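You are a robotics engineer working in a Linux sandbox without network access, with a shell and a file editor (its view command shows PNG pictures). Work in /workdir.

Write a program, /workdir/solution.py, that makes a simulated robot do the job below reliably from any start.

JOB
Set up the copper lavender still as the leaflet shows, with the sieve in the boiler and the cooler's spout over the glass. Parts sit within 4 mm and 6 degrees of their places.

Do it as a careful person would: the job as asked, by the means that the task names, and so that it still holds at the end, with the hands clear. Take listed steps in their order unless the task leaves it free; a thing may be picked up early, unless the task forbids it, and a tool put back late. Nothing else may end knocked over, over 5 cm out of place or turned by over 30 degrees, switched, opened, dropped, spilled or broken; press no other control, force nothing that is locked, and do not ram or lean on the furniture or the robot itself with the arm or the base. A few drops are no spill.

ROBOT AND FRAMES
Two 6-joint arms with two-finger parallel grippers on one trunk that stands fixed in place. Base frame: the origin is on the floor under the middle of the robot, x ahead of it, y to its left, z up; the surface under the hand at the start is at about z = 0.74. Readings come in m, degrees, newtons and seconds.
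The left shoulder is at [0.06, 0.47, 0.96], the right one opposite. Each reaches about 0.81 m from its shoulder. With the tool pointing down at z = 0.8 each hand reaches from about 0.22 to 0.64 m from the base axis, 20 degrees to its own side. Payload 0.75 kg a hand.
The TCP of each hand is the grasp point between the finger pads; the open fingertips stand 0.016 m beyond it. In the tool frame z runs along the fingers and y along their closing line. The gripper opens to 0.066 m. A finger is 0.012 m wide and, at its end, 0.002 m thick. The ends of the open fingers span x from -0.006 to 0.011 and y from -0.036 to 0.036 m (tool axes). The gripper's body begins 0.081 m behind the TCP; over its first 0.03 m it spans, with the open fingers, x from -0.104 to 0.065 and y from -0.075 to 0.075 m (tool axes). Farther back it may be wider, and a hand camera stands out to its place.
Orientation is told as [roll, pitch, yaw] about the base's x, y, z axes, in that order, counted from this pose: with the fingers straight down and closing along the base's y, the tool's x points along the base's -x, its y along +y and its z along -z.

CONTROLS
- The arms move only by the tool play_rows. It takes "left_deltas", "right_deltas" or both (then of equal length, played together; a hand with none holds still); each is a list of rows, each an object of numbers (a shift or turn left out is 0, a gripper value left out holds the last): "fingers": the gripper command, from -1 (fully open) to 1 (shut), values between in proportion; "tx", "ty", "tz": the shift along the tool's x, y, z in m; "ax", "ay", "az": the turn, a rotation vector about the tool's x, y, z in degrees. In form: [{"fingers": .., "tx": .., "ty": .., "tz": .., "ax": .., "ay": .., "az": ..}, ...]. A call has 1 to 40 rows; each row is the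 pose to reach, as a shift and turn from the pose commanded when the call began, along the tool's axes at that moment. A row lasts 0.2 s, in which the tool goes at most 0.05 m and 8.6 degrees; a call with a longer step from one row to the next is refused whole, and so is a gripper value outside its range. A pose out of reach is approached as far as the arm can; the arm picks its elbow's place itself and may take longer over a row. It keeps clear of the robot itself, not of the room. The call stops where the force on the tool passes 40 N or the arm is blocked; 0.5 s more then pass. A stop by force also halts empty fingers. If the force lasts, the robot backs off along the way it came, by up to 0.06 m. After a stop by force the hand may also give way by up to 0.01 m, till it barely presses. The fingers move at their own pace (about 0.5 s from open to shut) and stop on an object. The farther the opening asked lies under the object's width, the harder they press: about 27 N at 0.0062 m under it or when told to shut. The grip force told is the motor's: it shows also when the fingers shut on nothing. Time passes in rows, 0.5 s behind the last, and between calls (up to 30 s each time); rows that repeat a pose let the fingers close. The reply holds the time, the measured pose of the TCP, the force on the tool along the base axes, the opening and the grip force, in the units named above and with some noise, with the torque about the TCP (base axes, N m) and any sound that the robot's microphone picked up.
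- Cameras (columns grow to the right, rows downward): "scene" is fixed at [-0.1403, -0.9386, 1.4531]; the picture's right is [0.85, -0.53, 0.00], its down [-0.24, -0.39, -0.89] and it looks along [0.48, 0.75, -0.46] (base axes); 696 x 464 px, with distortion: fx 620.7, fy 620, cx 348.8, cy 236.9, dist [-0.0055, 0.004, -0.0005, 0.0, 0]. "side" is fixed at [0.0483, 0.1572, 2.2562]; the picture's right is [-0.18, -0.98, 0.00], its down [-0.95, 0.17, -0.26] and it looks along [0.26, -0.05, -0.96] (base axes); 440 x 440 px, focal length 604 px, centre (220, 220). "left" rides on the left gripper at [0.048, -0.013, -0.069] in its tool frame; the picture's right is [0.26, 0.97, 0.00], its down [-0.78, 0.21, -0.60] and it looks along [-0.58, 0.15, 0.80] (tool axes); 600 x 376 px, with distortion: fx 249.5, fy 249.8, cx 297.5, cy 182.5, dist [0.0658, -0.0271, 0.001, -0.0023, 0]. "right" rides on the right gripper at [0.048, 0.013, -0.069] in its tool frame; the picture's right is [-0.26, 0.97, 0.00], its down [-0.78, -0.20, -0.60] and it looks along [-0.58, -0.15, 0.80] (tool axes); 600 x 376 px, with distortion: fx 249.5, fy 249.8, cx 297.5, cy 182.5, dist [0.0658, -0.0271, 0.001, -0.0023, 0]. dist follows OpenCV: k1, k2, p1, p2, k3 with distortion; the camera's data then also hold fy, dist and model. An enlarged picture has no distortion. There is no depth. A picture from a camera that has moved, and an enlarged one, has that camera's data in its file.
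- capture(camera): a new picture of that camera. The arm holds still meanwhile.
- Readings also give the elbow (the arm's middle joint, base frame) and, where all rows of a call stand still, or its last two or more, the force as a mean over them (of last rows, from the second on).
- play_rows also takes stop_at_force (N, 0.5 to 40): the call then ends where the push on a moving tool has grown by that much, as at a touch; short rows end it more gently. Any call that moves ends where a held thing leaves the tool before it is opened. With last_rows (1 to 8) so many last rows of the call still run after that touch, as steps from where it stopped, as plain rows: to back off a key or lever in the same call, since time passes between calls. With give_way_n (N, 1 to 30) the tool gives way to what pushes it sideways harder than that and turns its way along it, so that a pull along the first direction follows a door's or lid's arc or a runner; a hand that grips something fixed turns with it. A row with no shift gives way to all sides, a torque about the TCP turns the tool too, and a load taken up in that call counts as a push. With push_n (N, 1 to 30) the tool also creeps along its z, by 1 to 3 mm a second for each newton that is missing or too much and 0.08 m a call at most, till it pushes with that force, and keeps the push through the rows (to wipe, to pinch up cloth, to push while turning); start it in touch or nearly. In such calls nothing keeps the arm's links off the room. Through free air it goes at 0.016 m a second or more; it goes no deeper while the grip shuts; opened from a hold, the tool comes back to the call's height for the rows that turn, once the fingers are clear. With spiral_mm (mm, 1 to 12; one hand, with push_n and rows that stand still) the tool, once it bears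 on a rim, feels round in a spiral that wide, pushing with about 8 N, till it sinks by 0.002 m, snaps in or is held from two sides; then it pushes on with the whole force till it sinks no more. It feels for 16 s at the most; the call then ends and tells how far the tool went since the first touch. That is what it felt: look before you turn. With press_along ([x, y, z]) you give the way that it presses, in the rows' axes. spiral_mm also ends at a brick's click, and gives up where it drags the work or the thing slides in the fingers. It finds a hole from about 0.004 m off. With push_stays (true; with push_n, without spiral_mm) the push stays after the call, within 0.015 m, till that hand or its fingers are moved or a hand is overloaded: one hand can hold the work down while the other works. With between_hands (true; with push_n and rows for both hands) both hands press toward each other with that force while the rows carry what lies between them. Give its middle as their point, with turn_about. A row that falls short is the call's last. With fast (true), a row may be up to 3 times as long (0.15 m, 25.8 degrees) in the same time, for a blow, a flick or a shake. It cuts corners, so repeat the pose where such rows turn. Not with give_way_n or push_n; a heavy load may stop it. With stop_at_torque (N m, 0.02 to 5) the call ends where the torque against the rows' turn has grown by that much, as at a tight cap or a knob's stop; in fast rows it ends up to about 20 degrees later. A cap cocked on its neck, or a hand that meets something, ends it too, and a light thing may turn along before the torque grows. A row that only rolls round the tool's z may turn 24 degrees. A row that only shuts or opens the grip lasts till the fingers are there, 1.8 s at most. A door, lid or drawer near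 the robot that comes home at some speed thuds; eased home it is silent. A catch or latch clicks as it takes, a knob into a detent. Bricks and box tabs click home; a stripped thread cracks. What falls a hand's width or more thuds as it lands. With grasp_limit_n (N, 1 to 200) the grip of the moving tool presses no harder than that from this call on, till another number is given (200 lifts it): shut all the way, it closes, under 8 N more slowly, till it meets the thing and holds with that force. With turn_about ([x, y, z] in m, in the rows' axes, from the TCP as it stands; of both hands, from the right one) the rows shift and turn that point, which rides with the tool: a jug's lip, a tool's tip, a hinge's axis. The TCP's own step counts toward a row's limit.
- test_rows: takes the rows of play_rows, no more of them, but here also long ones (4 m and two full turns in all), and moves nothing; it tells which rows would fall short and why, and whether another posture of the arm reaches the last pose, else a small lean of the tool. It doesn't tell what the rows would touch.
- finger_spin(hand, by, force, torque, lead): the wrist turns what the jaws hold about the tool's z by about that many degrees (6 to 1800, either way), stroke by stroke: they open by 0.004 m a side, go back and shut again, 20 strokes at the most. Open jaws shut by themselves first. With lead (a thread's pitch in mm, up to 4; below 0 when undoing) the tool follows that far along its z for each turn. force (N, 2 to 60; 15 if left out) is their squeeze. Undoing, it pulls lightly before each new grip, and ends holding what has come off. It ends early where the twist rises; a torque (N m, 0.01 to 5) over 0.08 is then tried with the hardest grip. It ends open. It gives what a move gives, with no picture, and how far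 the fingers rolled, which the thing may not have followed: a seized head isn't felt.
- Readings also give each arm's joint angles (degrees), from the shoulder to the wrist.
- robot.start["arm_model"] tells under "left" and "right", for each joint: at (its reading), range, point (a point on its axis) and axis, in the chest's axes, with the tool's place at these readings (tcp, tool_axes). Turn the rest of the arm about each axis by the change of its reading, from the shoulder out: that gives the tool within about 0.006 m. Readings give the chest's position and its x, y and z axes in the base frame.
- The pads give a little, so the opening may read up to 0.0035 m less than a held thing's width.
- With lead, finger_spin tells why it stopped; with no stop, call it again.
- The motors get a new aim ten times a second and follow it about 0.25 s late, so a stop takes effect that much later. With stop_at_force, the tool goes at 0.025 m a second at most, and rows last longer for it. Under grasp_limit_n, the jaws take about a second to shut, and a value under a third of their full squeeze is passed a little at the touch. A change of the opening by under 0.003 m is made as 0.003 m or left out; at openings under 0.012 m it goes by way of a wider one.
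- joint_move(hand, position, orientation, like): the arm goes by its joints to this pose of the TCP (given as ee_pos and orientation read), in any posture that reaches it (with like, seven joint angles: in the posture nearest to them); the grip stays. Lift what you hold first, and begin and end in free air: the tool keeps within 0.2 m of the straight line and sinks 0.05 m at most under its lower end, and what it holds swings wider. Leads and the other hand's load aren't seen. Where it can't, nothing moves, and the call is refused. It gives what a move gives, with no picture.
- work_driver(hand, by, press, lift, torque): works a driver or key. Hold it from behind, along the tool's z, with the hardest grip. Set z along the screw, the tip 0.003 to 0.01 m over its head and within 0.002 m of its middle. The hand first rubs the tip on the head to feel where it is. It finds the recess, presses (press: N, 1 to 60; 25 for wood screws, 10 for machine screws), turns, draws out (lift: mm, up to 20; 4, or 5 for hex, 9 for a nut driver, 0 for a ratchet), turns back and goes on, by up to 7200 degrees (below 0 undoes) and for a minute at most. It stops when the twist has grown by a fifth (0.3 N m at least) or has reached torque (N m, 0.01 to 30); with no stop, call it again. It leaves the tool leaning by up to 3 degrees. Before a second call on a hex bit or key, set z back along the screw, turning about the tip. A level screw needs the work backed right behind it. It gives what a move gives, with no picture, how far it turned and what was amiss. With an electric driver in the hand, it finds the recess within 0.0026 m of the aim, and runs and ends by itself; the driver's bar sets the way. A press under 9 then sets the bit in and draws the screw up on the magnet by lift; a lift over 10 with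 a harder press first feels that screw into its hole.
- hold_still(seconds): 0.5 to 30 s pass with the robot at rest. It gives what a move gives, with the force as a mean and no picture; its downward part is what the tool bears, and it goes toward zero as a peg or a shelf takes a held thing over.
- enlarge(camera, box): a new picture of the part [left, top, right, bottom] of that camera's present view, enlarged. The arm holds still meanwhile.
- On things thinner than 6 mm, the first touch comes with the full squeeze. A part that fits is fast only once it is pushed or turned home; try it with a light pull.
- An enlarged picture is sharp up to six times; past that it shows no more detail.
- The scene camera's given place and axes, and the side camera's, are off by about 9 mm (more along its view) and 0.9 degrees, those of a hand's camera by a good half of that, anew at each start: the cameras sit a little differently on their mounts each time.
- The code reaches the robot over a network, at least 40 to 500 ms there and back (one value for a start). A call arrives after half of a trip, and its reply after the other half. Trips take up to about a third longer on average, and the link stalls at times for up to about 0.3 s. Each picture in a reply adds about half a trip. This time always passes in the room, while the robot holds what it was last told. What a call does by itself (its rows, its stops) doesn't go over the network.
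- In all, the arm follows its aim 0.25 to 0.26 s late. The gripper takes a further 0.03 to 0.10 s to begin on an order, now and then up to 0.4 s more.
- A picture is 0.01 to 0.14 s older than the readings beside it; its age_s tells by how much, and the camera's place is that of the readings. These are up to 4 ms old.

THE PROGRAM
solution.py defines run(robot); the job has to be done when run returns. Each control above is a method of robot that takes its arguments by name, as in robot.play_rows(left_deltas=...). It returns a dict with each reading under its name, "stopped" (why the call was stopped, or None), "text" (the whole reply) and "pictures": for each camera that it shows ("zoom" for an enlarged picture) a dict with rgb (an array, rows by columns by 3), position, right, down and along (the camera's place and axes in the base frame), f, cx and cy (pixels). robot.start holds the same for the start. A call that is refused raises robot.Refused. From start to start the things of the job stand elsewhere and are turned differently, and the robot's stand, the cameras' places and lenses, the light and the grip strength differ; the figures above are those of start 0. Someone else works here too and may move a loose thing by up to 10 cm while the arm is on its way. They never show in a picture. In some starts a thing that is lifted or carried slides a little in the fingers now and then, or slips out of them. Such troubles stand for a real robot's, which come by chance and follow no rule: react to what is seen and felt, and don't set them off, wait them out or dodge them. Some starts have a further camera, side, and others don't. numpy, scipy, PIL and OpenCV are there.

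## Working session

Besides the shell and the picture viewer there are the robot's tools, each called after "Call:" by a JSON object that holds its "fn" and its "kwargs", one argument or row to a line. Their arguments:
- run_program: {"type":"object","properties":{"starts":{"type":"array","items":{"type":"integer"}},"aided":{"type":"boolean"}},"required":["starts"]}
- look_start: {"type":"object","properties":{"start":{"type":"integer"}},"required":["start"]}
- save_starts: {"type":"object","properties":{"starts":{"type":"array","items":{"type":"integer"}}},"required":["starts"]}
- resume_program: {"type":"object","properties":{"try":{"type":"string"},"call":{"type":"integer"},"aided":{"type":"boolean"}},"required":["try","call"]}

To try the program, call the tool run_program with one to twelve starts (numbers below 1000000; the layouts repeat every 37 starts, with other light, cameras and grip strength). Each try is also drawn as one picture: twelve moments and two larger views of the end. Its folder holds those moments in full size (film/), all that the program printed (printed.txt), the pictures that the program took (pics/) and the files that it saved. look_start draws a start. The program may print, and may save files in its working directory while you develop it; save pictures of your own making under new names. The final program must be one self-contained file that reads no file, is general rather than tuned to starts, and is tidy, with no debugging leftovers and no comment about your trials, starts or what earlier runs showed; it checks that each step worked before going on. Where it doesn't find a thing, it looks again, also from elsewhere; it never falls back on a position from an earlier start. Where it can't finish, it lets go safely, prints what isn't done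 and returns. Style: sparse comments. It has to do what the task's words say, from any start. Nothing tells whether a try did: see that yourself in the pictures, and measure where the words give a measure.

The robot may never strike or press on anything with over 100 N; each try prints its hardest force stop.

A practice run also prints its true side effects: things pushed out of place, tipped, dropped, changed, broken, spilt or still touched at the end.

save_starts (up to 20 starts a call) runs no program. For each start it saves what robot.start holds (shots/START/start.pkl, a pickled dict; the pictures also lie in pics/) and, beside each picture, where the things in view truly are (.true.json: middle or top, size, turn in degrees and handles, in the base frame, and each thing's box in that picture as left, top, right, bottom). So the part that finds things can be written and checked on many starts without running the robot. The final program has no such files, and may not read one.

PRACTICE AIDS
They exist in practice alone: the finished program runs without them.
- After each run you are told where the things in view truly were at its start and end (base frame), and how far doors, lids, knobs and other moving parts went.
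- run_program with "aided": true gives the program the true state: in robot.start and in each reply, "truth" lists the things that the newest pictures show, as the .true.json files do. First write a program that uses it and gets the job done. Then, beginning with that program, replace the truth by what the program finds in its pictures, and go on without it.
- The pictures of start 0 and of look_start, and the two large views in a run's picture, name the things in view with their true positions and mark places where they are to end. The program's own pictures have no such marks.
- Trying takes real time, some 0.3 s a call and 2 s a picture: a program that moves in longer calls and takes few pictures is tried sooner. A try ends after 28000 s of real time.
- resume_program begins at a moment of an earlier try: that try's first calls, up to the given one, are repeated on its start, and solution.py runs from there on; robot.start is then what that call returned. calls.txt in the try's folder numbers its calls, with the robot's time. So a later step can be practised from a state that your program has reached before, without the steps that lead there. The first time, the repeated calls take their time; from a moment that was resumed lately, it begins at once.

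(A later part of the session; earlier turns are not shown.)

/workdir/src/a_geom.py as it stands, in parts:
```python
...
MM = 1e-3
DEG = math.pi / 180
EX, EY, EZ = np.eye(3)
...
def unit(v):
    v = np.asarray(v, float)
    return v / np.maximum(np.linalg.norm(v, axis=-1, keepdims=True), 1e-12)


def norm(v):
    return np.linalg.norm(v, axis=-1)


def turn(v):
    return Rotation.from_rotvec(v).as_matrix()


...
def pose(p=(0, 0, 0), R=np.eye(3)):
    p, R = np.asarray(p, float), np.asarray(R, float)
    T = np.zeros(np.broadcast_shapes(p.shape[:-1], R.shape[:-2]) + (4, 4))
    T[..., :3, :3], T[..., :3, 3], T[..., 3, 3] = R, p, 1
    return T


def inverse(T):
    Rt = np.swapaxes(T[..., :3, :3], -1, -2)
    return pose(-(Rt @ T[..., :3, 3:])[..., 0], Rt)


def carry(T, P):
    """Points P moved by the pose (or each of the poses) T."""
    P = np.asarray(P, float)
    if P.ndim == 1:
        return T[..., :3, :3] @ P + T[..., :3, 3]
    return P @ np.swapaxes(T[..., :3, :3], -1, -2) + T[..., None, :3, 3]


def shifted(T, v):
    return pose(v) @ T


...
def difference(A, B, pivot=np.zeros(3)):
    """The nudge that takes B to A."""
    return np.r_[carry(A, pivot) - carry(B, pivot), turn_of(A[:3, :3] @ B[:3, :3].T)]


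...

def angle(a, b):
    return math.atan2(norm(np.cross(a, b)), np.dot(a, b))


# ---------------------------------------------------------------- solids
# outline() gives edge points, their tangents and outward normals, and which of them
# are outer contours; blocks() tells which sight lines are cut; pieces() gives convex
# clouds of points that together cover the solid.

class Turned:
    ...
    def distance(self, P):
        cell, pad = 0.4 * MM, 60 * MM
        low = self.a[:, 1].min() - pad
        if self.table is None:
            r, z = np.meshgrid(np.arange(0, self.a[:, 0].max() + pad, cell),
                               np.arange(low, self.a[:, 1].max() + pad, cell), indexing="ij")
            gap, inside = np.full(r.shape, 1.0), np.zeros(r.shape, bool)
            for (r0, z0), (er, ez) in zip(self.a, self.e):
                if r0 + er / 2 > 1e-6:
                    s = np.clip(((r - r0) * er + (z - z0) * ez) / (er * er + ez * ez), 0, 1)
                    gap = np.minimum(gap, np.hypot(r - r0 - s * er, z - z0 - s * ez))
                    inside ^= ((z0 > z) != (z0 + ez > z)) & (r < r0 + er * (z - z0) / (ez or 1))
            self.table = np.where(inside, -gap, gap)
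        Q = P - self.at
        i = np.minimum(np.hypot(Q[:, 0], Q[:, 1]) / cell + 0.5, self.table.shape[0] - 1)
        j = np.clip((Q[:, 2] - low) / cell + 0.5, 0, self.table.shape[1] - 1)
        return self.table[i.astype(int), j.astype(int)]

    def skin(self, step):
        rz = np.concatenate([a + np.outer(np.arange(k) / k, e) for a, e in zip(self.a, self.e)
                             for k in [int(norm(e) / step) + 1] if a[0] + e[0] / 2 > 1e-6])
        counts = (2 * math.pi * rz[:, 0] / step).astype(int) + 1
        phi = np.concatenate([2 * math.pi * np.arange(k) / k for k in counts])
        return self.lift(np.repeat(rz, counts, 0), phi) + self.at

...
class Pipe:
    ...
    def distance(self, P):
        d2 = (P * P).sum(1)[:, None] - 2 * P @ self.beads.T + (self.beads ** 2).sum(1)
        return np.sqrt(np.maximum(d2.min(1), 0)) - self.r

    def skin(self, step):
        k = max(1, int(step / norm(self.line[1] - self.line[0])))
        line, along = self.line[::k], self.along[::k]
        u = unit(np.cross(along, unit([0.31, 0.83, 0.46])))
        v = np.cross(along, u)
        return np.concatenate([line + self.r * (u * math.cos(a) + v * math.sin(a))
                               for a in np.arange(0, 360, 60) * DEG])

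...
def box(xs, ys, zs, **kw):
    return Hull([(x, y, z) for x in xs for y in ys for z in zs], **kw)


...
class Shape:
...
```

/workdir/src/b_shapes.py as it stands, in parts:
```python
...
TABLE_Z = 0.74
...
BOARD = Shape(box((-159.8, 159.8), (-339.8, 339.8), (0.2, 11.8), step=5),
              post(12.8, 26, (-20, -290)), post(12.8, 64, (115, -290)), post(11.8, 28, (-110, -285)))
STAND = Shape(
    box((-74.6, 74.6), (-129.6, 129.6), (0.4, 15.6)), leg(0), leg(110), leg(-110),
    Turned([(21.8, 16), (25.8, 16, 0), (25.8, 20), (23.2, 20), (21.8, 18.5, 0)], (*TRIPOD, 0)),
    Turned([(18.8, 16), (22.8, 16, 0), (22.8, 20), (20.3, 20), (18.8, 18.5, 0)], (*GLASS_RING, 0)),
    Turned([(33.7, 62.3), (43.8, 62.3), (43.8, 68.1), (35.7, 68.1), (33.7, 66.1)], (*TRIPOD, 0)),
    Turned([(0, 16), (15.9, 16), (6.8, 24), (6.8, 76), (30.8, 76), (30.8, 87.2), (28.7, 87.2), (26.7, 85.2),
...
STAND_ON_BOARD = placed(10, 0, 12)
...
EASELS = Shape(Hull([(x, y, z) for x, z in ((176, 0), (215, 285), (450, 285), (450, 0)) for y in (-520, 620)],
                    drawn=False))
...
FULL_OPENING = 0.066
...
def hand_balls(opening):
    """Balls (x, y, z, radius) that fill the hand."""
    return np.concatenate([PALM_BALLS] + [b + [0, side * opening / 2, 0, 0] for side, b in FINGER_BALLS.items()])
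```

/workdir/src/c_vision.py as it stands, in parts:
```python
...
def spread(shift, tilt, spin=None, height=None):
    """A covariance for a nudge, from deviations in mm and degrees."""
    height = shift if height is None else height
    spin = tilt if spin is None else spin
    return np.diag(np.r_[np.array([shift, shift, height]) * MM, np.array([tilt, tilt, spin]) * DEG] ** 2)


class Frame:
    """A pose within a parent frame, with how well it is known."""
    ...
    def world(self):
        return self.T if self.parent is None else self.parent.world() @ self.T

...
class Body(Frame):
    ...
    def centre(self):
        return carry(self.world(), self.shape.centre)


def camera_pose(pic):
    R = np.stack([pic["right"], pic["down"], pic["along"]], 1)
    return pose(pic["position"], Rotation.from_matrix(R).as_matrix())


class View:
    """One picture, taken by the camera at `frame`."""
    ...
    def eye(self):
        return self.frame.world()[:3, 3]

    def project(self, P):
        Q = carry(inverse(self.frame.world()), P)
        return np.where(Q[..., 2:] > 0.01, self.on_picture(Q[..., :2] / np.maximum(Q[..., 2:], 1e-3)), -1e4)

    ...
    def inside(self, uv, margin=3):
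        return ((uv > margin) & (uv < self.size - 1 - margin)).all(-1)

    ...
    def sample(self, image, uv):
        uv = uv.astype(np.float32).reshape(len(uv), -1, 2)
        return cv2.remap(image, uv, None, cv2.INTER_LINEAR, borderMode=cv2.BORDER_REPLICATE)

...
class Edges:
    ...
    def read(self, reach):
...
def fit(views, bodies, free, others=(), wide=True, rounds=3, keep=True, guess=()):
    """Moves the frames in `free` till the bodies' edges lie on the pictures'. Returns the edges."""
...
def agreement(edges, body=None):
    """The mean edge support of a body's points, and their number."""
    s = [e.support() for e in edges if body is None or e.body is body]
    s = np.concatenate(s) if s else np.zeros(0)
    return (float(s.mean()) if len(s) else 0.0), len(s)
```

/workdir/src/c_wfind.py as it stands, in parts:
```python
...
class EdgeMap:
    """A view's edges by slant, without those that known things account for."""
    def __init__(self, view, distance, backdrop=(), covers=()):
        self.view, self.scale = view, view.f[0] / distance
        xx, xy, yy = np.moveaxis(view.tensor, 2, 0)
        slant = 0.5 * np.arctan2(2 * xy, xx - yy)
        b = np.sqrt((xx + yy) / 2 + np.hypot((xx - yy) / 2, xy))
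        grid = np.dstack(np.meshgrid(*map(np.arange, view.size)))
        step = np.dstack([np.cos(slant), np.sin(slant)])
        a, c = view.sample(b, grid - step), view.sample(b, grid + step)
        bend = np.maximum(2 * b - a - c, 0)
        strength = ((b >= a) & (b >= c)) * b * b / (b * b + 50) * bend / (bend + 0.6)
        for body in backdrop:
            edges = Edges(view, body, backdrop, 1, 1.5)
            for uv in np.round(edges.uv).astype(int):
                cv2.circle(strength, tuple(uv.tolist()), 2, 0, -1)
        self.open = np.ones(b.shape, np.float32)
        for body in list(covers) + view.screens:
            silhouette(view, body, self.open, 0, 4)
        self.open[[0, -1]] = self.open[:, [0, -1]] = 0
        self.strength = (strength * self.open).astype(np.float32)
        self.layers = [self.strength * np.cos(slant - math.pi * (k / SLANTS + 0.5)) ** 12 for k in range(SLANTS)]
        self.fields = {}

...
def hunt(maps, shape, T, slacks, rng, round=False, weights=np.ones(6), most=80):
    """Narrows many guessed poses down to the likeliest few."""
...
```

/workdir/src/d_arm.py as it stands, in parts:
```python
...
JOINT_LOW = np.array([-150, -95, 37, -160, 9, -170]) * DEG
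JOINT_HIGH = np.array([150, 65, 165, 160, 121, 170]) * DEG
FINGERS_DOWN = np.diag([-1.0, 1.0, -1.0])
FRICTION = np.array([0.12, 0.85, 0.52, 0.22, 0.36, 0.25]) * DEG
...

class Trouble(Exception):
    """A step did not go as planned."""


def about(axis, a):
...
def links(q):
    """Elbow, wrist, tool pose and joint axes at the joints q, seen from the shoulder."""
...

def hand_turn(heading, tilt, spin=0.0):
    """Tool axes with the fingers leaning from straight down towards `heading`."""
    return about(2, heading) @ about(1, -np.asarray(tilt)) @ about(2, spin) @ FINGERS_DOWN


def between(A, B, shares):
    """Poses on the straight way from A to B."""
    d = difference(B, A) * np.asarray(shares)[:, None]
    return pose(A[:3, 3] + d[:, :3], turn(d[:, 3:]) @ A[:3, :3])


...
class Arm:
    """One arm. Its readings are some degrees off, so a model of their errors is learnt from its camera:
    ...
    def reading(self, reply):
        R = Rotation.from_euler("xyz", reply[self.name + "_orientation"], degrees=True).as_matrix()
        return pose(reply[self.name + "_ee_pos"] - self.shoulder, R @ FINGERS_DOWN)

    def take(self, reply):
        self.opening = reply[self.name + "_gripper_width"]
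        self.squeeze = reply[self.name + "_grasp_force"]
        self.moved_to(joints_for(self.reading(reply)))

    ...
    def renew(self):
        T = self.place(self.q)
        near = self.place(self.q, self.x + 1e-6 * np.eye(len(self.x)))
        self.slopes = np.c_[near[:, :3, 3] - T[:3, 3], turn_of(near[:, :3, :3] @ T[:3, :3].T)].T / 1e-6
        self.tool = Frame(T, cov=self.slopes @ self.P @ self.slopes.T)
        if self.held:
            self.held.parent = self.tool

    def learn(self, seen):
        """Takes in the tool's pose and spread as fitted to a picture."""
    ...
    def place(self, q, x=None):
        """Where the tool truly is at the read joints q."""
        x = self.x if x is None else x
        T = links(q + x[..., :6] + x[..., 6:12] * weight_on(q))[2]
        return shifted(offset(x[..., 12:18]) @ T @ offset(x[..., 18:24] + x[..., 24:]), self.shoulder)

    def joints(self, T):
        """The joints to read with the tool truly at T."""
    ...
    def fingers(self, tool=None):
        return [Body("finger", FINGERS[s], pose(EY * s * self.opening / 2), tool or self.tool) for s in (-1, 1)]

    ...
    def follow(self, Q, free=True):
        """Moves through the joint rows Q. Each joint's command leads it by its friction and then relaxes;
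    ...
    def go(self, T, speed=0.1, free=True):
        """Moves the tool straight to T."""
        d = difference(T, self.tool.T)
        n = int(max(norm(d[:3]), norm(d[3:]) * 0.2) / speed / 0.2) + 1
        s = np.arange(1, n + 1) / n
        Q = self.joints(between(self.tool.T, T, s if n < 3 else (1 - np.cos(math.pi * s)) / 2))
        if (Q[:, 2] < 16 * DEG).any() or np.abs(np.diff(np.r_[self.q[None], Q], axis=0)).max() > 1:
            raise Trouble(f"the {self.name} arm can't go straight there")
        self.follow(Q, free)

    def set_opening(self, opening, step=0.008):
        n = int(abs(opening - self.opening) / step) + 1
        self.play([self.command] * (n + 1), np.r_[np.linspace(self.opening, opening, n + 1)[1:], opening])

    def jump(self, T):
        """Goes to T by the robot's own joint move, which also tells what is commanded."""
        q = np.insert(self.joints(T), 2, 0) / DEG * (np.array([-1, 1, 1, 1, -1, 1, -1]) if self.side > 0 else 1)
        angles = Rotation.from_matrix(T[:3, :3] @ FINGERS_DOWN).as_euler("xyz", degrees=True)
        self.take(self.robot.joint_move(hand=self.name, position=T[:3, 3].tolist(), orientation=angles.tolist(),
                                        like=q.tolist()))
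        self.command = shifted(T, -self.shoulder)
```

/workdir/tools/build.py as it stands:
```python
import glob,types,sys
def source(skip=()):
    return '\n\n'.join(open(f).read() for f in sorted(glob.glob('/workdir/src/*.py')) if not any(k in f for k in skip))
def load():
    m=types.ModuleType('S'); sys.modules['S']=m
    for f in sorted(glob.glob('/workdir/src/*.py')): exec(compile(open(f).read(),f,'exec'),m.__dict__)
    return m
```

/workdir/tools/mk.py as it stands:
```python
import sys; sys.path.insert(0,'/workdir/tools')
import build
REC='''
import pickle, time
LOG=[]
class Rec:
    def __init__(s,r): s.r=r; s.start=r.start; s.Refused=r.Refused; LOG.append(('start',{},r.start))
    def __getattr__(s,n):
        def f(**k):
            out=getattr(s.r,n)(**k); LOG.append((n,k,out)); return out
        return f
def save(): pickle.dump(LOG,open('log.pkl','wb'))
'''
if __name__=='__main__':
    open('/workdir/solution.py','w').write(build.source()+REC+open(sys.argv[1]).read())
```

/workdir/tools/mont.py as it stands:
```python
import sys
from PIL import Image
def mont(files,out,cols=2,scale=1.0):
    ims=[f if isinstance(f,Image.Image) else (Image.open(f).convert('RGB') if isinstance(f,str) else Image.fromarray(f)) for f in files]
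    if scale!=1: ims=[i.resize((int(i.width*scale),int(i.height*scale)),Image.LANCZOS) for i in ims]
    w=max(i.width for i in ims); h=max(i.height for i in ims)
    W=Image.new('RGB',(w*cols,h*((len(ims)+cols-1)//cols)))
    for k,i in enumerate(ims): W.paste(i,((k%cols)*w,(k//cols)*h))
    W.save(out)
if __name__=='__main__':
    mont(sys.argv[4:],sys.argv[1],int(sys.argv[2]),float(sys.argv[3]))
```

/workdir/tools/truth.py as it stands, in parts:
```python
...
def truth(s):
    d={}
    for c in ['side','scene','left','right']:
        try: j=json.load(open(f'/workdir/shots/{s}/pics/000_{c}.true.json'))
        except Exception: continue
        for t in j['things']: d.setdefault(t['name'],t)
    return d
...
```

View /workdir/view/a.png

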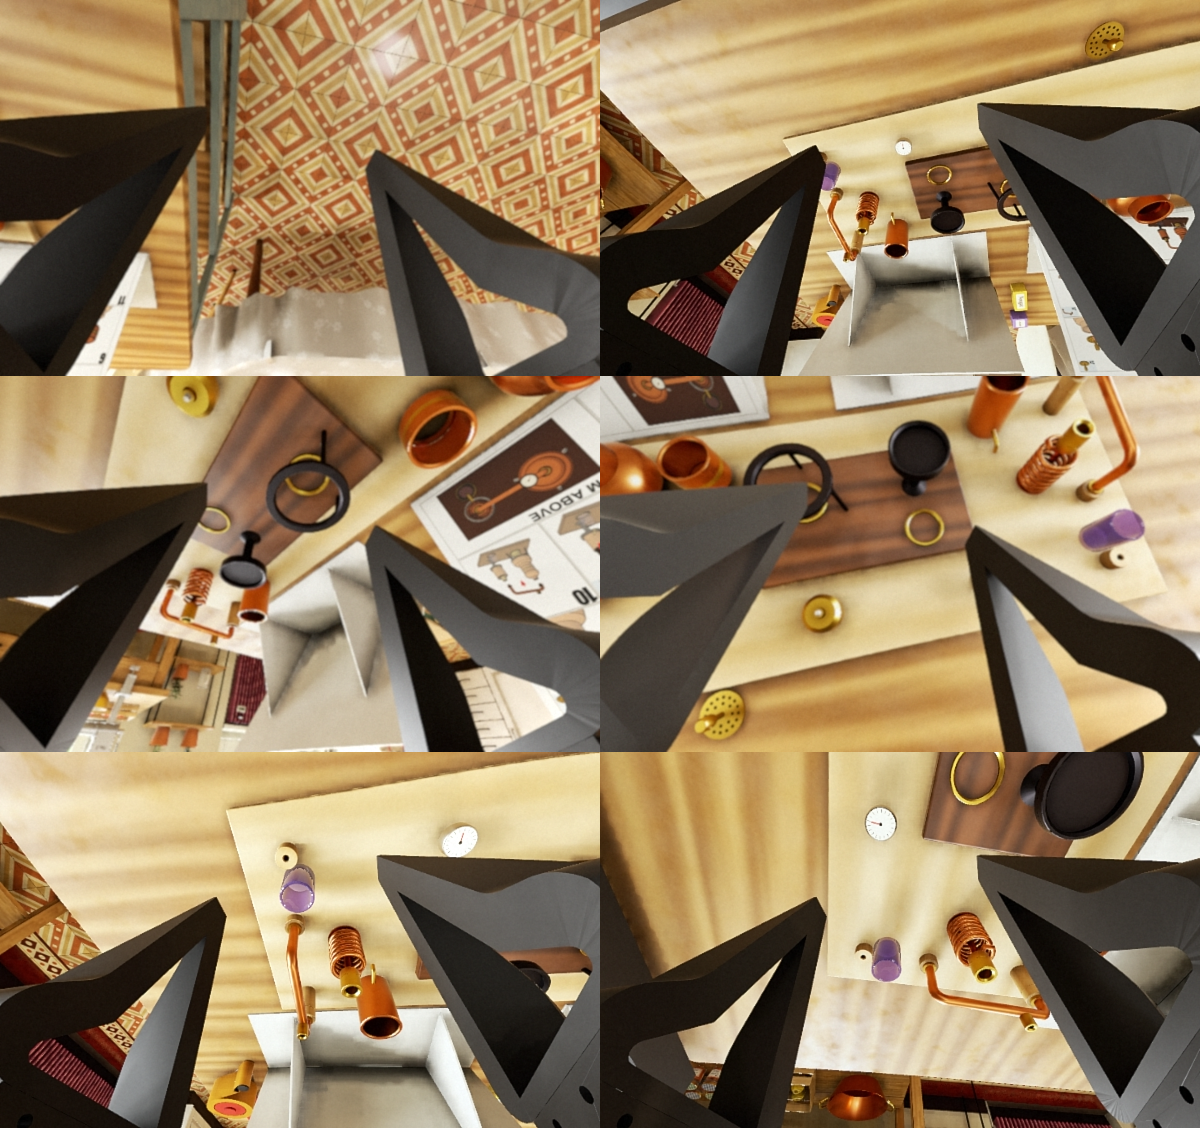

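```bash
cd /workdir; python - <<'E'
import re
p='src/a_geom.py'; s=open(p).read()
s=s.replace("cell, pad = 0.4 * MM, 60 * MM","cell, pad = 0.4 * MM, 80 * MM")
s=s.replace('''def angle(a, b):
    return math.atan2(norm(np.cross(a, b)), np.dot(a, b))
''','''def angle(a, b):
    return np.arctan2(norm(np.cross(a, b)), (a * b).sum(-1))


def grid(*axes):
    """Every combination of the values, as one flat array for each axis."""
    return [g.ravel() for g in np.meshgrid(*axes, indexing="ij")]
''')
open(p,'w').write(s)
p='src/c_wfind.py'; s=open(p).read()
s=s.replace('''        grid = np.dstack(np.meshgrid(*map(np.arange, view.size)))
        step = np.dstack([np.cos(slant), np.sin(slant)])
        a, c = view.sample(b, grid - step), view.sample(b, grid + step)''','''        at = np.dstack(np.meshgrid(*map(np.arange, view.size)))
        step = np.dstack([np.cos(slant), np.sin(slant)])
        a, c = view.sample(b, at - step), view.sample(b, at + step)''')
open(p,'w').write(s)
p='src/d_arm.py'; s=open(p).read()
s=s.replace('''def hand_turn(''','''def strain(Q):
    """0 for an easy posture, rising towards the joints' limits and infinite beyond them."""
    room = np.minimum(Q - JOINT_LOW, JOINT_HIGH - Q)
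    return np.where((room > 0).all(-1), (np.maximum(0, 1 - room / JOINT_EASE) ** 2).sum(-1), np.inf)


def eased(n):
    s = np.arange(1, n + 1) / n
    return s if n < 3 else (1 - np.cos(math.pi * s)) / 2


def hand_turn(''')
s=s.replace('''FINGERS_DOWN = np''','''JOINT_EASE = np.array([20, 15, 14, 50, 15, 30]) * DEG
FINGERS_DOWN = np''',1)
s=s.replace('''        s = np.arange(1, n + 1) / n
        Q = self.joints(between(self.tool.T, T, s if n < 3 else (1 - np.cos(math.pi * s)) / 2))
''','''        Q = self.joints(between(self.tool.T, T, eased(n)))
''')
s+='''
    def picture(self, box=None):
        if box is None:
            pic = self.robot.capture(camera=self.name)["pictures"][self.name]
        else:
            pic = self.robot.enlarge(camera=self.name, box=box)["pictures"]["zoom"]
        view = View(pic, Frame(self.mount.T, self.tool))
        view.screens = self.fingers()
        return view

    def close_up(self, wide, point, radius):
        """An enlarged picture of the surroundings of a point, if the wide picture shows it."""
        uv = wide.project(point)
        if not wide.inside(uv, -20):
            return []
        half = np.clip(radius * wide.f[0] / norm(point - wide.eye()), 32, 130) * wide.size / wide.size[1]
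        uv = np.clip(uv, half, wide.size - half)
        return [self.picture([int(v) for v in np.r_[uv - half, uv + half]])]

    def calibrate(self):
        """Finds how the camera sits on the hand, from the fingers in its pictures."""
        for opening in (0.033, 0.05, FULL_OPENING):
            self.set_opening(opening, 0.017)
            view = self.picture()
            view.frame, view.screens = self.mount, []
            self.mount.cov = self.mount.cov + spread(0.5, 0.1)
            edges = fit([view], self.fingers(Frame(np.eye(4))), [self.mount])
            print(self.name, "mount", (difference(self.mount.T, self.told_mount) / UNITS).round(2), agreement(edges))  #dbg
'''
s=s.replace('''class Trouble(''','''UNITS = np.r_[[MM] * 3, [DEG] * 3]  #dbg
class Trouble(''')
open(p,'w').write(s)
E
cat > src/e_cell.py <<'E'
# ---------------------------------------------------------------- the work cell

PARK = np.array([0.33, 0.5, 1.12])
WORK_AREA = np.array([0.57, -0.05, 0.78])
UNSEEN = Shape(box((200, 900), (-900, 900), (0, 125), drawn=False))


def gap(P, radii, things, far=0.03):
    """How far each set of balls stays from the table and the things."""
    out = np.minimum((P[..., 2] - radii).min(-1) - TABLE_Z, far)
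    flat, r = P.reshape(-1, 3), np.broadcast_to(radii, P.shape[:2]).ravel()
    for body in things:
        box_ = carry(body.world(), np.c_[tuple(grid(*zip(body.shape.low, body.shape.high)))])
        near = np.nonzero(flat[:, 2] - r < box_[:, 2].max() + far)[0]
        for k in (1, 0):
            near = near[(flat[near, k] + r[near] > box_[:, k].min() - far)
                        & (flat[near, k] - r[near] < box_[:, k].max() + far)]
        if len(near):
            d = body.shape.distance(carry(inverse(body.world()), flat[near]), far + r[near].max()) - r[near]
            np.minimum.at(out, near // P.shape[1], d)
    return out


def arm_gap(arm, Q, opening, things, load=None):
    """How far the forearm, the hand and its load (points in tool axes) stay from things at the joints Q."""
    balls = hand_balls(opening)
    if load is not None:
        balls = np.r_[balls, np.c_[load, np.zeros(len(load))]]
    elbow, wrist = links(Q)[:2]
    forearm = arm.shoulder + elbow[:, None] + (wrist - elbow)[:, None] * np.linspace(0, 0.85, 5)[:, None]
    return gap(np.concatenate([carry(arm.place(Q), balls[:, :3]), forearm], 1), np.r_[balls[:, 3], [0.04] * 5], things)


class Cell:
    """The arms and what is known of the things before them."""

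    def __init__(self, robot):
        self.arms = [Arm(robot, "right"), Arm(robot, "left")]
        self.rng = np.random.default_rng(0)
        self.board = self.stand = None
        self.keep_out = [Body("unseen", UNSEEN, pose(EZ * TABLE_Z))]
        self.parts = {}
        self.busy = None

    def things(self, but=()):
        known = [self.board, self.stand, *self.parts.values()]
        return [b for b in known if b is not None and b not in but]

    def obstacles(self, but=()):
        return self.things(but) + self.keep_out

    # -- moving through free air

    def route(self, arm, goal, margin):
        """Joint rows to the tool pose `goal`, rising on the way no more than needed; None if there is no way."""
        things = self.obstacles([arm.held])
        load = None if arm.held is None else carry(arm.held.T, arm.held.shape.skin(0.01))
        ends, vias = [(arm.tool.T, arm.q), (goal, arm.joints(goal))], []
        if not np.isfinite(strain(ends[1][1] + EASIER)):
            return None
        for T, q in ends:
            inward = unit((arm.shoulder - T[:3, 3]) * [1, 1, 0])
            rise, back = grid([0.025, 0.05, 0.08, 0.12, 0.17, 0.23], [0, 0.5, 1.2])
            steps = np.outer(rise, EZ) + np.outer(rise * back, inward)
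            steps = np.r_[steps, -np.outer([0.03, 0.06, 0.1], T[:3, 2])]
            Q = arm.joints(shifted(T, steps))
            easy = np.isfinite(strain(Q + EASIER)) & (np.abs(Q - q).max(1) < 1.2)
            start = arm_gap(arm, q[None], arm.opening, things, load)[0]
            way = q + (Q - q)[:, None] * np.linspace(0.2, 1, 5)[:, None]
            clear = arm_gap(arm, way.reshape(-1, 6), arm.opening, things, load).reshape(-1, 5)
            ok = easy & (clear.min(1) > min(margin, start) - 0.002) & (clear[:, -1] > margin)
            vias.append([(0, q)] * int(start > 0.6 * margin) + list(zip(norm(steps)[ok], Q[ok])))
        pairs = sorted(((la + lb, a, b) for la, a in vias[0] for lb, b in vias[1]), key=lambda p: p[0])
        for _, a, b in pairs[:40] + pairs[40::6]:
            n = int(np.abs(b - a).max() / (3 * DEG)) + 2
            clear = arm_gap(arm, a + np.outer(np.linspace(0, 1, n), b - a), arm.opening, things, load)
            if clear.min() > min(margin, clear[0], clear[-1]) - 0.002:
                return self.timed(arm, [arm.q, a, b, ends[1][1]])
        return None

    @staticmethod
    def timed(arm, corners):
        rows = []
        for a, b in zip(corners, corners[1:]):
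            way = norm(np.diff(links(a + np.outer(np.linspace(0, 1, 6), b - a))[2][:, :3, 3], axis=0)).sum()
            seconds = max(way / (0.14 if arm.held else 0.2), np.abs(b - a).max() / (28 * DEG))
            if seconds > 0:
                rows.append(a + np.outer(eased(int(seconds / 0.2) + 2), b - a))
        return np.concatenate(rows)

    def travel(self, arm, goal):
        self.engage(arm)
        for margin in (0.025, 0.012):
            Q = self.route(arm, goal, margin)
            if Q is not None:
                return arm.follow(Q)
        raise Trouble(f"the {arm.name} arm finds no free way")

    @staticmethod
    def parking(arm):
        return pose(PARK * [1, arm.side, 1], hand_turn(0, 10 * DEG))

    def engage(self, arm):
        """Only one arm is out at a time."""
        if self.busy not in (arm, None):
            self.travel(self.busy, self.parking(self.busy))
        self.busy = arm

    # -- looking

    def vantages(self, arm, target, distance, used=()):
        """Tool poses that show the target above the fingers, and their costs; new directions are cheaper."""
        to = target - arm.shoulder
        veer, tilt, spin = grid(np.arange(-90, 91, 22.5) * DEG, np.arange(-25, 56, 10) * DEG,
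                                np.array([-90, -45, 0, 45, 90]) * DEG)
        R = hand_turn(math.atan2(to[1], to[0]) + veer, tilt, spin - veer)
        sight = R @ arm.mount.T[:3, :3] @ unit([0, -0.42, 1])
        T = pose(target - distance * sight - R @ arm.mount.T[:3, 3], R)
        Q = arm.joints(T)
        cost = 2 * strain(Q) + 0.25 * norm(Q - arm.q) + 3 * (angle(sight, -EZ) - 28 * DEG) ** 2
        for earlier in used:
            cost += 3 * np.exp(-(angle(sight, earlier) / (25 * DEG)) ** 2)
        order = np.argsort(cost)[:min(30, np.isfinite(cost).sum())]
        return T[order], cost[order]

    def face(self, target, distance, used=(), arms=None):
        """Brings a hand's camera to look at the target. Returns that arm."""
        options = [(c + 0.6 * (arm is not self.busy), arm, T) for arm in arms or self.arms
                   for T, c in zip(*self.vantages(arm, target, distance, used))]
        for _, arm, T in sorted(options, key=lambda o: o[0]):
            Q = self.route(arm, T, 0.025)
            if Q is not None:
                self.engage(arm)
                arm.follow(Q)
                return arm
        raise Trouble("no camera can be brought to look there")

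    def settle(self, arm, views, guess=()):
        """Fits the arm's pose to the known things in its pictures, and learns from that."""
        seen = views[0].frame.parent
        seen.T, seen.cov = seen.T.copy(), seen.cov.copy()
        arm.renew()
        edges = fit(views, self.things(), [seen], guess=guess)
        print(arm.name, "settle", (difference(seen.T, arm.tool.T) / UNITS).round(1), "%.2f %d" % agreement(edges))  #dbg
        seen.cov = seen.cov + spread(0.3, 0.08)
        arm.learn(seen)
        return edges

    def find_stand(self, arm):
        """Finds the stand in the arm's picture. The first finding fixes where the board is taken to be."""
        used = []
        for _ in range(3):
            target = WORK_AREA if self.stand is None else self.stand.centre()
            self.face(target, 0.45, used, [arm])
            if not used:
                arm.calibrate()
            view = arm.picture()
            used.append(unit(target - view.eye()))
            x, y, yaw = grid(np.arange(-0.15, 0.15, 0.01), np.arange(-0.3, 0.3, 0.01), np.arange(-16, 17, 8) * DEG)
            guesses = pose(np.c_[x + target[0], y + target[1], 0 * x + TABLE_Z + 0.012], about(2, yaw))
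            T, score = hunt([EdgeMap(view, 0.45)], STAND, guesses, [0.01, 0.006, 0.003], self.rng,
                            weights=np.array([1, 1, 1.5, 0.6, 0.6, 1]), most=120)
            print(arm.name, "stand", T[0, :3, 3].round(3), score[:3].round(2))  #dbg
            first = self.stand is None
            if first:
                level = pose(np.r_[T[0, :2, 3], TABLE_Z + 0.012], about(2, math.atan2(T[0, 1, 0], T[0, 0, 0])))
                self.stand = Body("stand", STAND, level)
                self.board = Body("board", BOARD, level @ inverse(STAND_ON_BOARD))
            views = [view] + arm.close_up(view, carry(T[0], STAND.centre), 0.12)
            tool = Frame(self.stand.T @ inverse(T[0]) @ arm.tool.T, cov=spread(12, 2.5))
            trial = [Frame(arm.mount.T, tool)]
            for v in views:
                v.frame = trial[0]
            support = agreement(fit(views, self.things(), [tool]), self.stand)[0]
            print("support", support)  #dbg
            if support > 0.3:
                tool.cov = tool.cov + spread(0.5, 0.1)
                arm.learn(tool)
                return
            if first:
                self.stand = self.board = None
        raise Trouble("the stand was not found")

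    def start(self):
        for arm in self.arms:
            arm.jump(self.parking(arm))
        for arm in self.arms:
            self.find_stand(arm)
            self.keep_out[1:] = [Body("easels", EASELS, self.board.T)]
E
sed -i 's/^UNSEEN = /EASIER = np.array([0, 0, 4, 0, 0, 0]) * DEG\nUNSEEN = /' src/e_cell.py
cat > tools/x4.py <<'E'
def run(robot):
    import os,traceback
    robot=Rec(robot); t0=time.time(); print(os.cpu_count(),os.getcwd())
    cell=Cell(robot); V=[]
    try:
        cell.start(); print('t',time.time()-t0,time.process_time())
        used={}
        for ys,arms in(((.12,.36),cell.arms[::-1]),((-.12,-.36),cell.arms)):
          for k in range(2):
            for x,y in[(.06,ys[0]),(-.15,ys[0]),(-.15,ys[1]),(.06,ys[1])]:
                target=carry(cell.board.T,[x,y,.03]); u=used.setdefault((x,y),[])
                arm=cell.face(target,.42,u)
                v=arm.picture(); u.append(unit(target-v.eye()))
                cell.settle(arm,[v]); v.frame.parent=arm.tool; v.screens=arm.fingers()
                arm.close_up(v,target,.15)
                V.append(dict(i=len(LOG)-2,arm=arm.name,tool=arm.tool.T,cov=arm.tool.cov,mount=arm.mount.T,opening=arm.opening,target=target,k=k))
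        cell.travel(cell.busy,cell.parking(cell.busy))
    except Exception: traceback.print_exc()
    LOG.append(('extra',{},dict(V=V,board=cell.board and cell.board.T,x=[a.x for a in cell.arms])))
    print('t',time.time()-t0,time.process_time(),[r['t'] for n,k,r in LOG if 't' in r][-1])
    save()
E
cat > tools/fake.py <<'E'
"""a picture-less stand-in for quick syntax tests of motion code"""
from dev import *
class Fake:
    Refused=RuntimeError
    def __init__(s,st): s.start=start(st); s.T={h:pose(s.start[h+'_ee_pos'],Rotation.from_euler('xyz',s.start[h+'_orientation'],degrees=True).as_matrix()@FINGERS_DOWN) for h in('left','right')}; s.w={'left':.066,'right':.066}; s.t=0
    def rep(s):
        r={'stopped':None,'t':s.t}
        for h,T in s.T.items():
            r[h+'_ee_pos']=T[:3,3].copy(); r[h+'_orientation']=Rotation.from_matrix(T[:3,:3]@FINGERS_DOWN).as_euler('xyz',degrees=True); r[h+'_gripper_width']=s.w[h]; r[h+'_grasp_force']=0
        return r
    def joint_move(s,hand,position,orientation,like): s.T[hand]=pose(position,Rotation.from_euler('xyz',orientation,degrees=True).as_matrix()@FINGERS_DOWN); return s.rep()
    def play_rows(s,**k):
        for h in s.T:
            if h+'_deltas' in k:
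                d=k[h+'_deltas'][-1]; s.T[h]=s.T[h]@pose([d['tx'],d['ty'],d['tz']],turn(np.array([d['ax'],d['ay'],d['az']])*DEG)); s.w[h]=(1-d['fingers'])*.033; s.t+=.5+.2*len(k[h+'_deltas'])
        return s.rep()
E
cd tools; python - <<'E'
from fake import *
r=Fake(0); c=Cell(r)
for a in c.arms: a.jump(c.parking(a))
t=time.time()
for a in c.arms:
    c.face(WORK_AREA,.45,[],[a]); print(a.name,a.tool.T[:3,3],(a.q/DEG).round(),r.t,time.time()-t)
for by in(-.22,-.02,.08):
  c.board=Body('board',BOARD,pose([.55,by,.74])); c.keep_out[1:]=[Body('e',EASELS,c.board.T)]; used={}
  for ys in((.12,.36),(-.12,-.36)):
    for k in range(2):
        for x,y in[(.06,ys[0]),(-.15,ys[0]),(-.15,ys[1]),(.06,ys[1])]:
            target=carry(c.board.T,[x,y,.03]); u=used.setdefault((x,y),[])
            a=c.face(target,.42,u); eye=(a.tool.T@a.mount.T)[:3,3]; u.append(unit(target-eye))
            if by==-.02: print(a.name,target,a.tool.T[:3,3],u[-1].round(2),(a.q/DEG).round(),round(r.t),round(time.time()-t,1))
# stand hunt on start pictures
for s in(0,3,6,9,12):
    st=start(s); v=View(st['pictures']['right'],Frame(camera_pose(st['pictures']['right']))); a=Arm(Fake(s),'right'); v.screens=a.fingers()
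    t=time.time(); m=EdgeMap(v,.4); t1=time.time()-t
    x, y, yaw = grid(np.arange(-0.15, 0.15, 0.01), np.arange(-0.3, 0.3, 0.01), np.arange(-16, 17, 8) * DEG); target=WORK_AREA
    g = pose(np.c_[x + target[0], y + target[1], 0 * x + TABLE_Z + 0.012], about(2, yaw))
    T,sc=hunt([m],STAND,g,[.01,.006,.003],c.rng,weights=np.array([1,1,1.5,.6,.6,1]),most=120); print(s,T[0,:3,3],truth(s)['still stand']['centre'],sc[:4],t1,time.time()-t)
E
```

```text
right [ 0.4443 -0.207   1.1034] [ 29.   6.  78.  14.  74. -12.] 3.9000000000000004 0.010430574417114258
left [0.4621 0.1194 1.1058] [-36.  21.  57. -13.  80.   9.] 12.3 0.029296875
right [0.61 0.1  0.77] [ 0.4888 -0.0658  1.0472] [ 0.43  0.45 -0.78] [38. 26. 62. 20. 61. 32.] 69 0.2
right [0.4  0.1  0.77] [ 0.3272 -0.0392  1.0752] [ 0.3   0.4  -0.87] [54. 14. 72. 12. 72. 38.] 71 0.2
right [0.4  0.34 0.77] [0.2652 0.1481 1.0235] [ 0.46  0.5  -0.73] [73. 32. 61. -6. 41. 98.] 75 0.3
right [0.61 0.34 0.77] [0.4175 0.1458 0.9818] [ 0.61  0.5  -0.61] [ 61.  44.  54. -10.  27. 101.] 77 0.3
left [0.61 0.1  0.77] [0.5256 0.269  1.0592] [ 0.32 -0.45 -0.83] [-11.  18.  72. -33.  76. -18.] 88 0.3
left [0.4  0.1  0.77] [0.4332 0.2689 1.0668] [-0.01 -0.47 -0.88] [-13.  14.  77. -35.  96. -12.] 90 0.3
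left [0.4  0.34 0.77] [0.355  0.5063 1.0641] [ 0.2  -0.43 -0.88] [ 27.  -5. 102. -32.  99.   3.] 94 0.3
left [0.61 0.34 0.77] [0.4723 0.4691 1.0548] [ 0.46 -0.31 -0.83] [ 15.   2.  96. -35.  74.  -9.] 96 0.3
left [ 0.61 -0.14  0.77] [0.4996 0.0507 1.0356] [ 0.37 -0.48 -0.79] [-36.  26.  69. -32.  49. -65.] 101 0.3
left [ 0.4  -0.14  0.77] [0.3407 0.0222 1.0656] [ 0.24 -0.41 -0.88] [-51.  13.  78. -21.  59. -74.] 103 0.4
left [ 0.4  -0.38  0.77] [ 0.3627 -0.121   0.994 ] [ 0.18 -0.71 -0.68] [-55.  37.  63. -48.  41. -50.] 106 0.4
right [ 0.61 -0.38  0.77] [ 0.4847 -0.4192  1.0866] [ 0.45  0.11 -0.89] [ 4.  4. 81.  7. 82. -6.] 115 0.4
right [ 0.61 -0.14  0.77] [ 0.5247 -0.2895  1.0684] [ 0.33  0.45 -0.83] [ 12.  19.  66.  23.  83. -19.] 117 0.4
right [ 0.4  -0.14  0.77] [ 0.4059 -0.2967  1.0745] [ 0.06  0.49 -0.87] [ 14.   6.  84.  25.  94. -29.] 119 0.4
right [ 0.4  -0.38  0.77] [ 0.3845 -0.5182  1.0824] [ 0.13  0.4  -0.91] [-21.   2.  87.  21. 105. -32.] 122 0.4
right [ 0.61 -0.38  0.77] [ 0.5262 -0.5933  1.0269] [ 0.3   0.66 -0.69] [-28.  29.  61.  34.  98. -80.] 126 0.4
0 [ 0.5462 -0.0012  0.7438] [0.56, -0.02, 0.795] [0.3453 0.3224 0.178  0.1725] 0.1539440155029297 0.41773319244384766
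3 [ 0.5497 -0.0993  0.7597] [0.56, -0.12, 0.795] [0.3091 0.3073 0.2951 0.157 ] 0.1587047576904297 0.3269844055175781
6 [ 0.5637 -0.0246  0.7601] [0.56, -0.02, 0.795] [0.2869 0.2353 0.1573 0.1563] 0.1465601921081543 0.30567169189453125
9 [0.5593 0.0933 0.752 ] [0.56, 0.08, 0.795] [0.2133 0.2117 0.1817 0.177 ] 0.14917206764221191 0.30392909049987793
12 [0.5651 0.0293 0.7639] [0.56, 0.03, 0.795] [0.2947 0.2485 0.2263 0.1891] 0.14446783065795898 0.29515600204467773
```

```bash
cd /workdir; python - <<'E'
p='src/e_cell.py'; s=open(p).read()
s=s.replace("cost = 2 * strain(Q) + 0.25 * norm(Q - arm.q) + 3 * (angle(sight, -EZ) - 28 * DEG) ** 2","cost = 2 * strain(Q) + 0.25 * norm(Q - arm.q) + 3 * (angle(sight, -EZ) - 28 * DEG) ** 2 + 5 * norm(to)")
open(p,'w').write(s)
p='tools/mk.py'; s=open(p).read()
s=s.replace("def save():","""import builtins
_F=open('dbg.txt','w',buffering=1)
def print(*a): builtins.print('[%d]'%len(LOG),*a,file=_F)
np.set_printoptions(precision=4,suppress=True,linewidth=200)
def save():""")
open(p,'w').write(s)
p='tools/x4.py'; s=open(p).read()
s=s.replace("traceback.print_exc()","builtins.print(traceback.format_exc())")
open(p,'w').write(s)
E
python tools/mk.py tools/x4.py; python -m py_compile solution.py
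```

```text
(no output)
```

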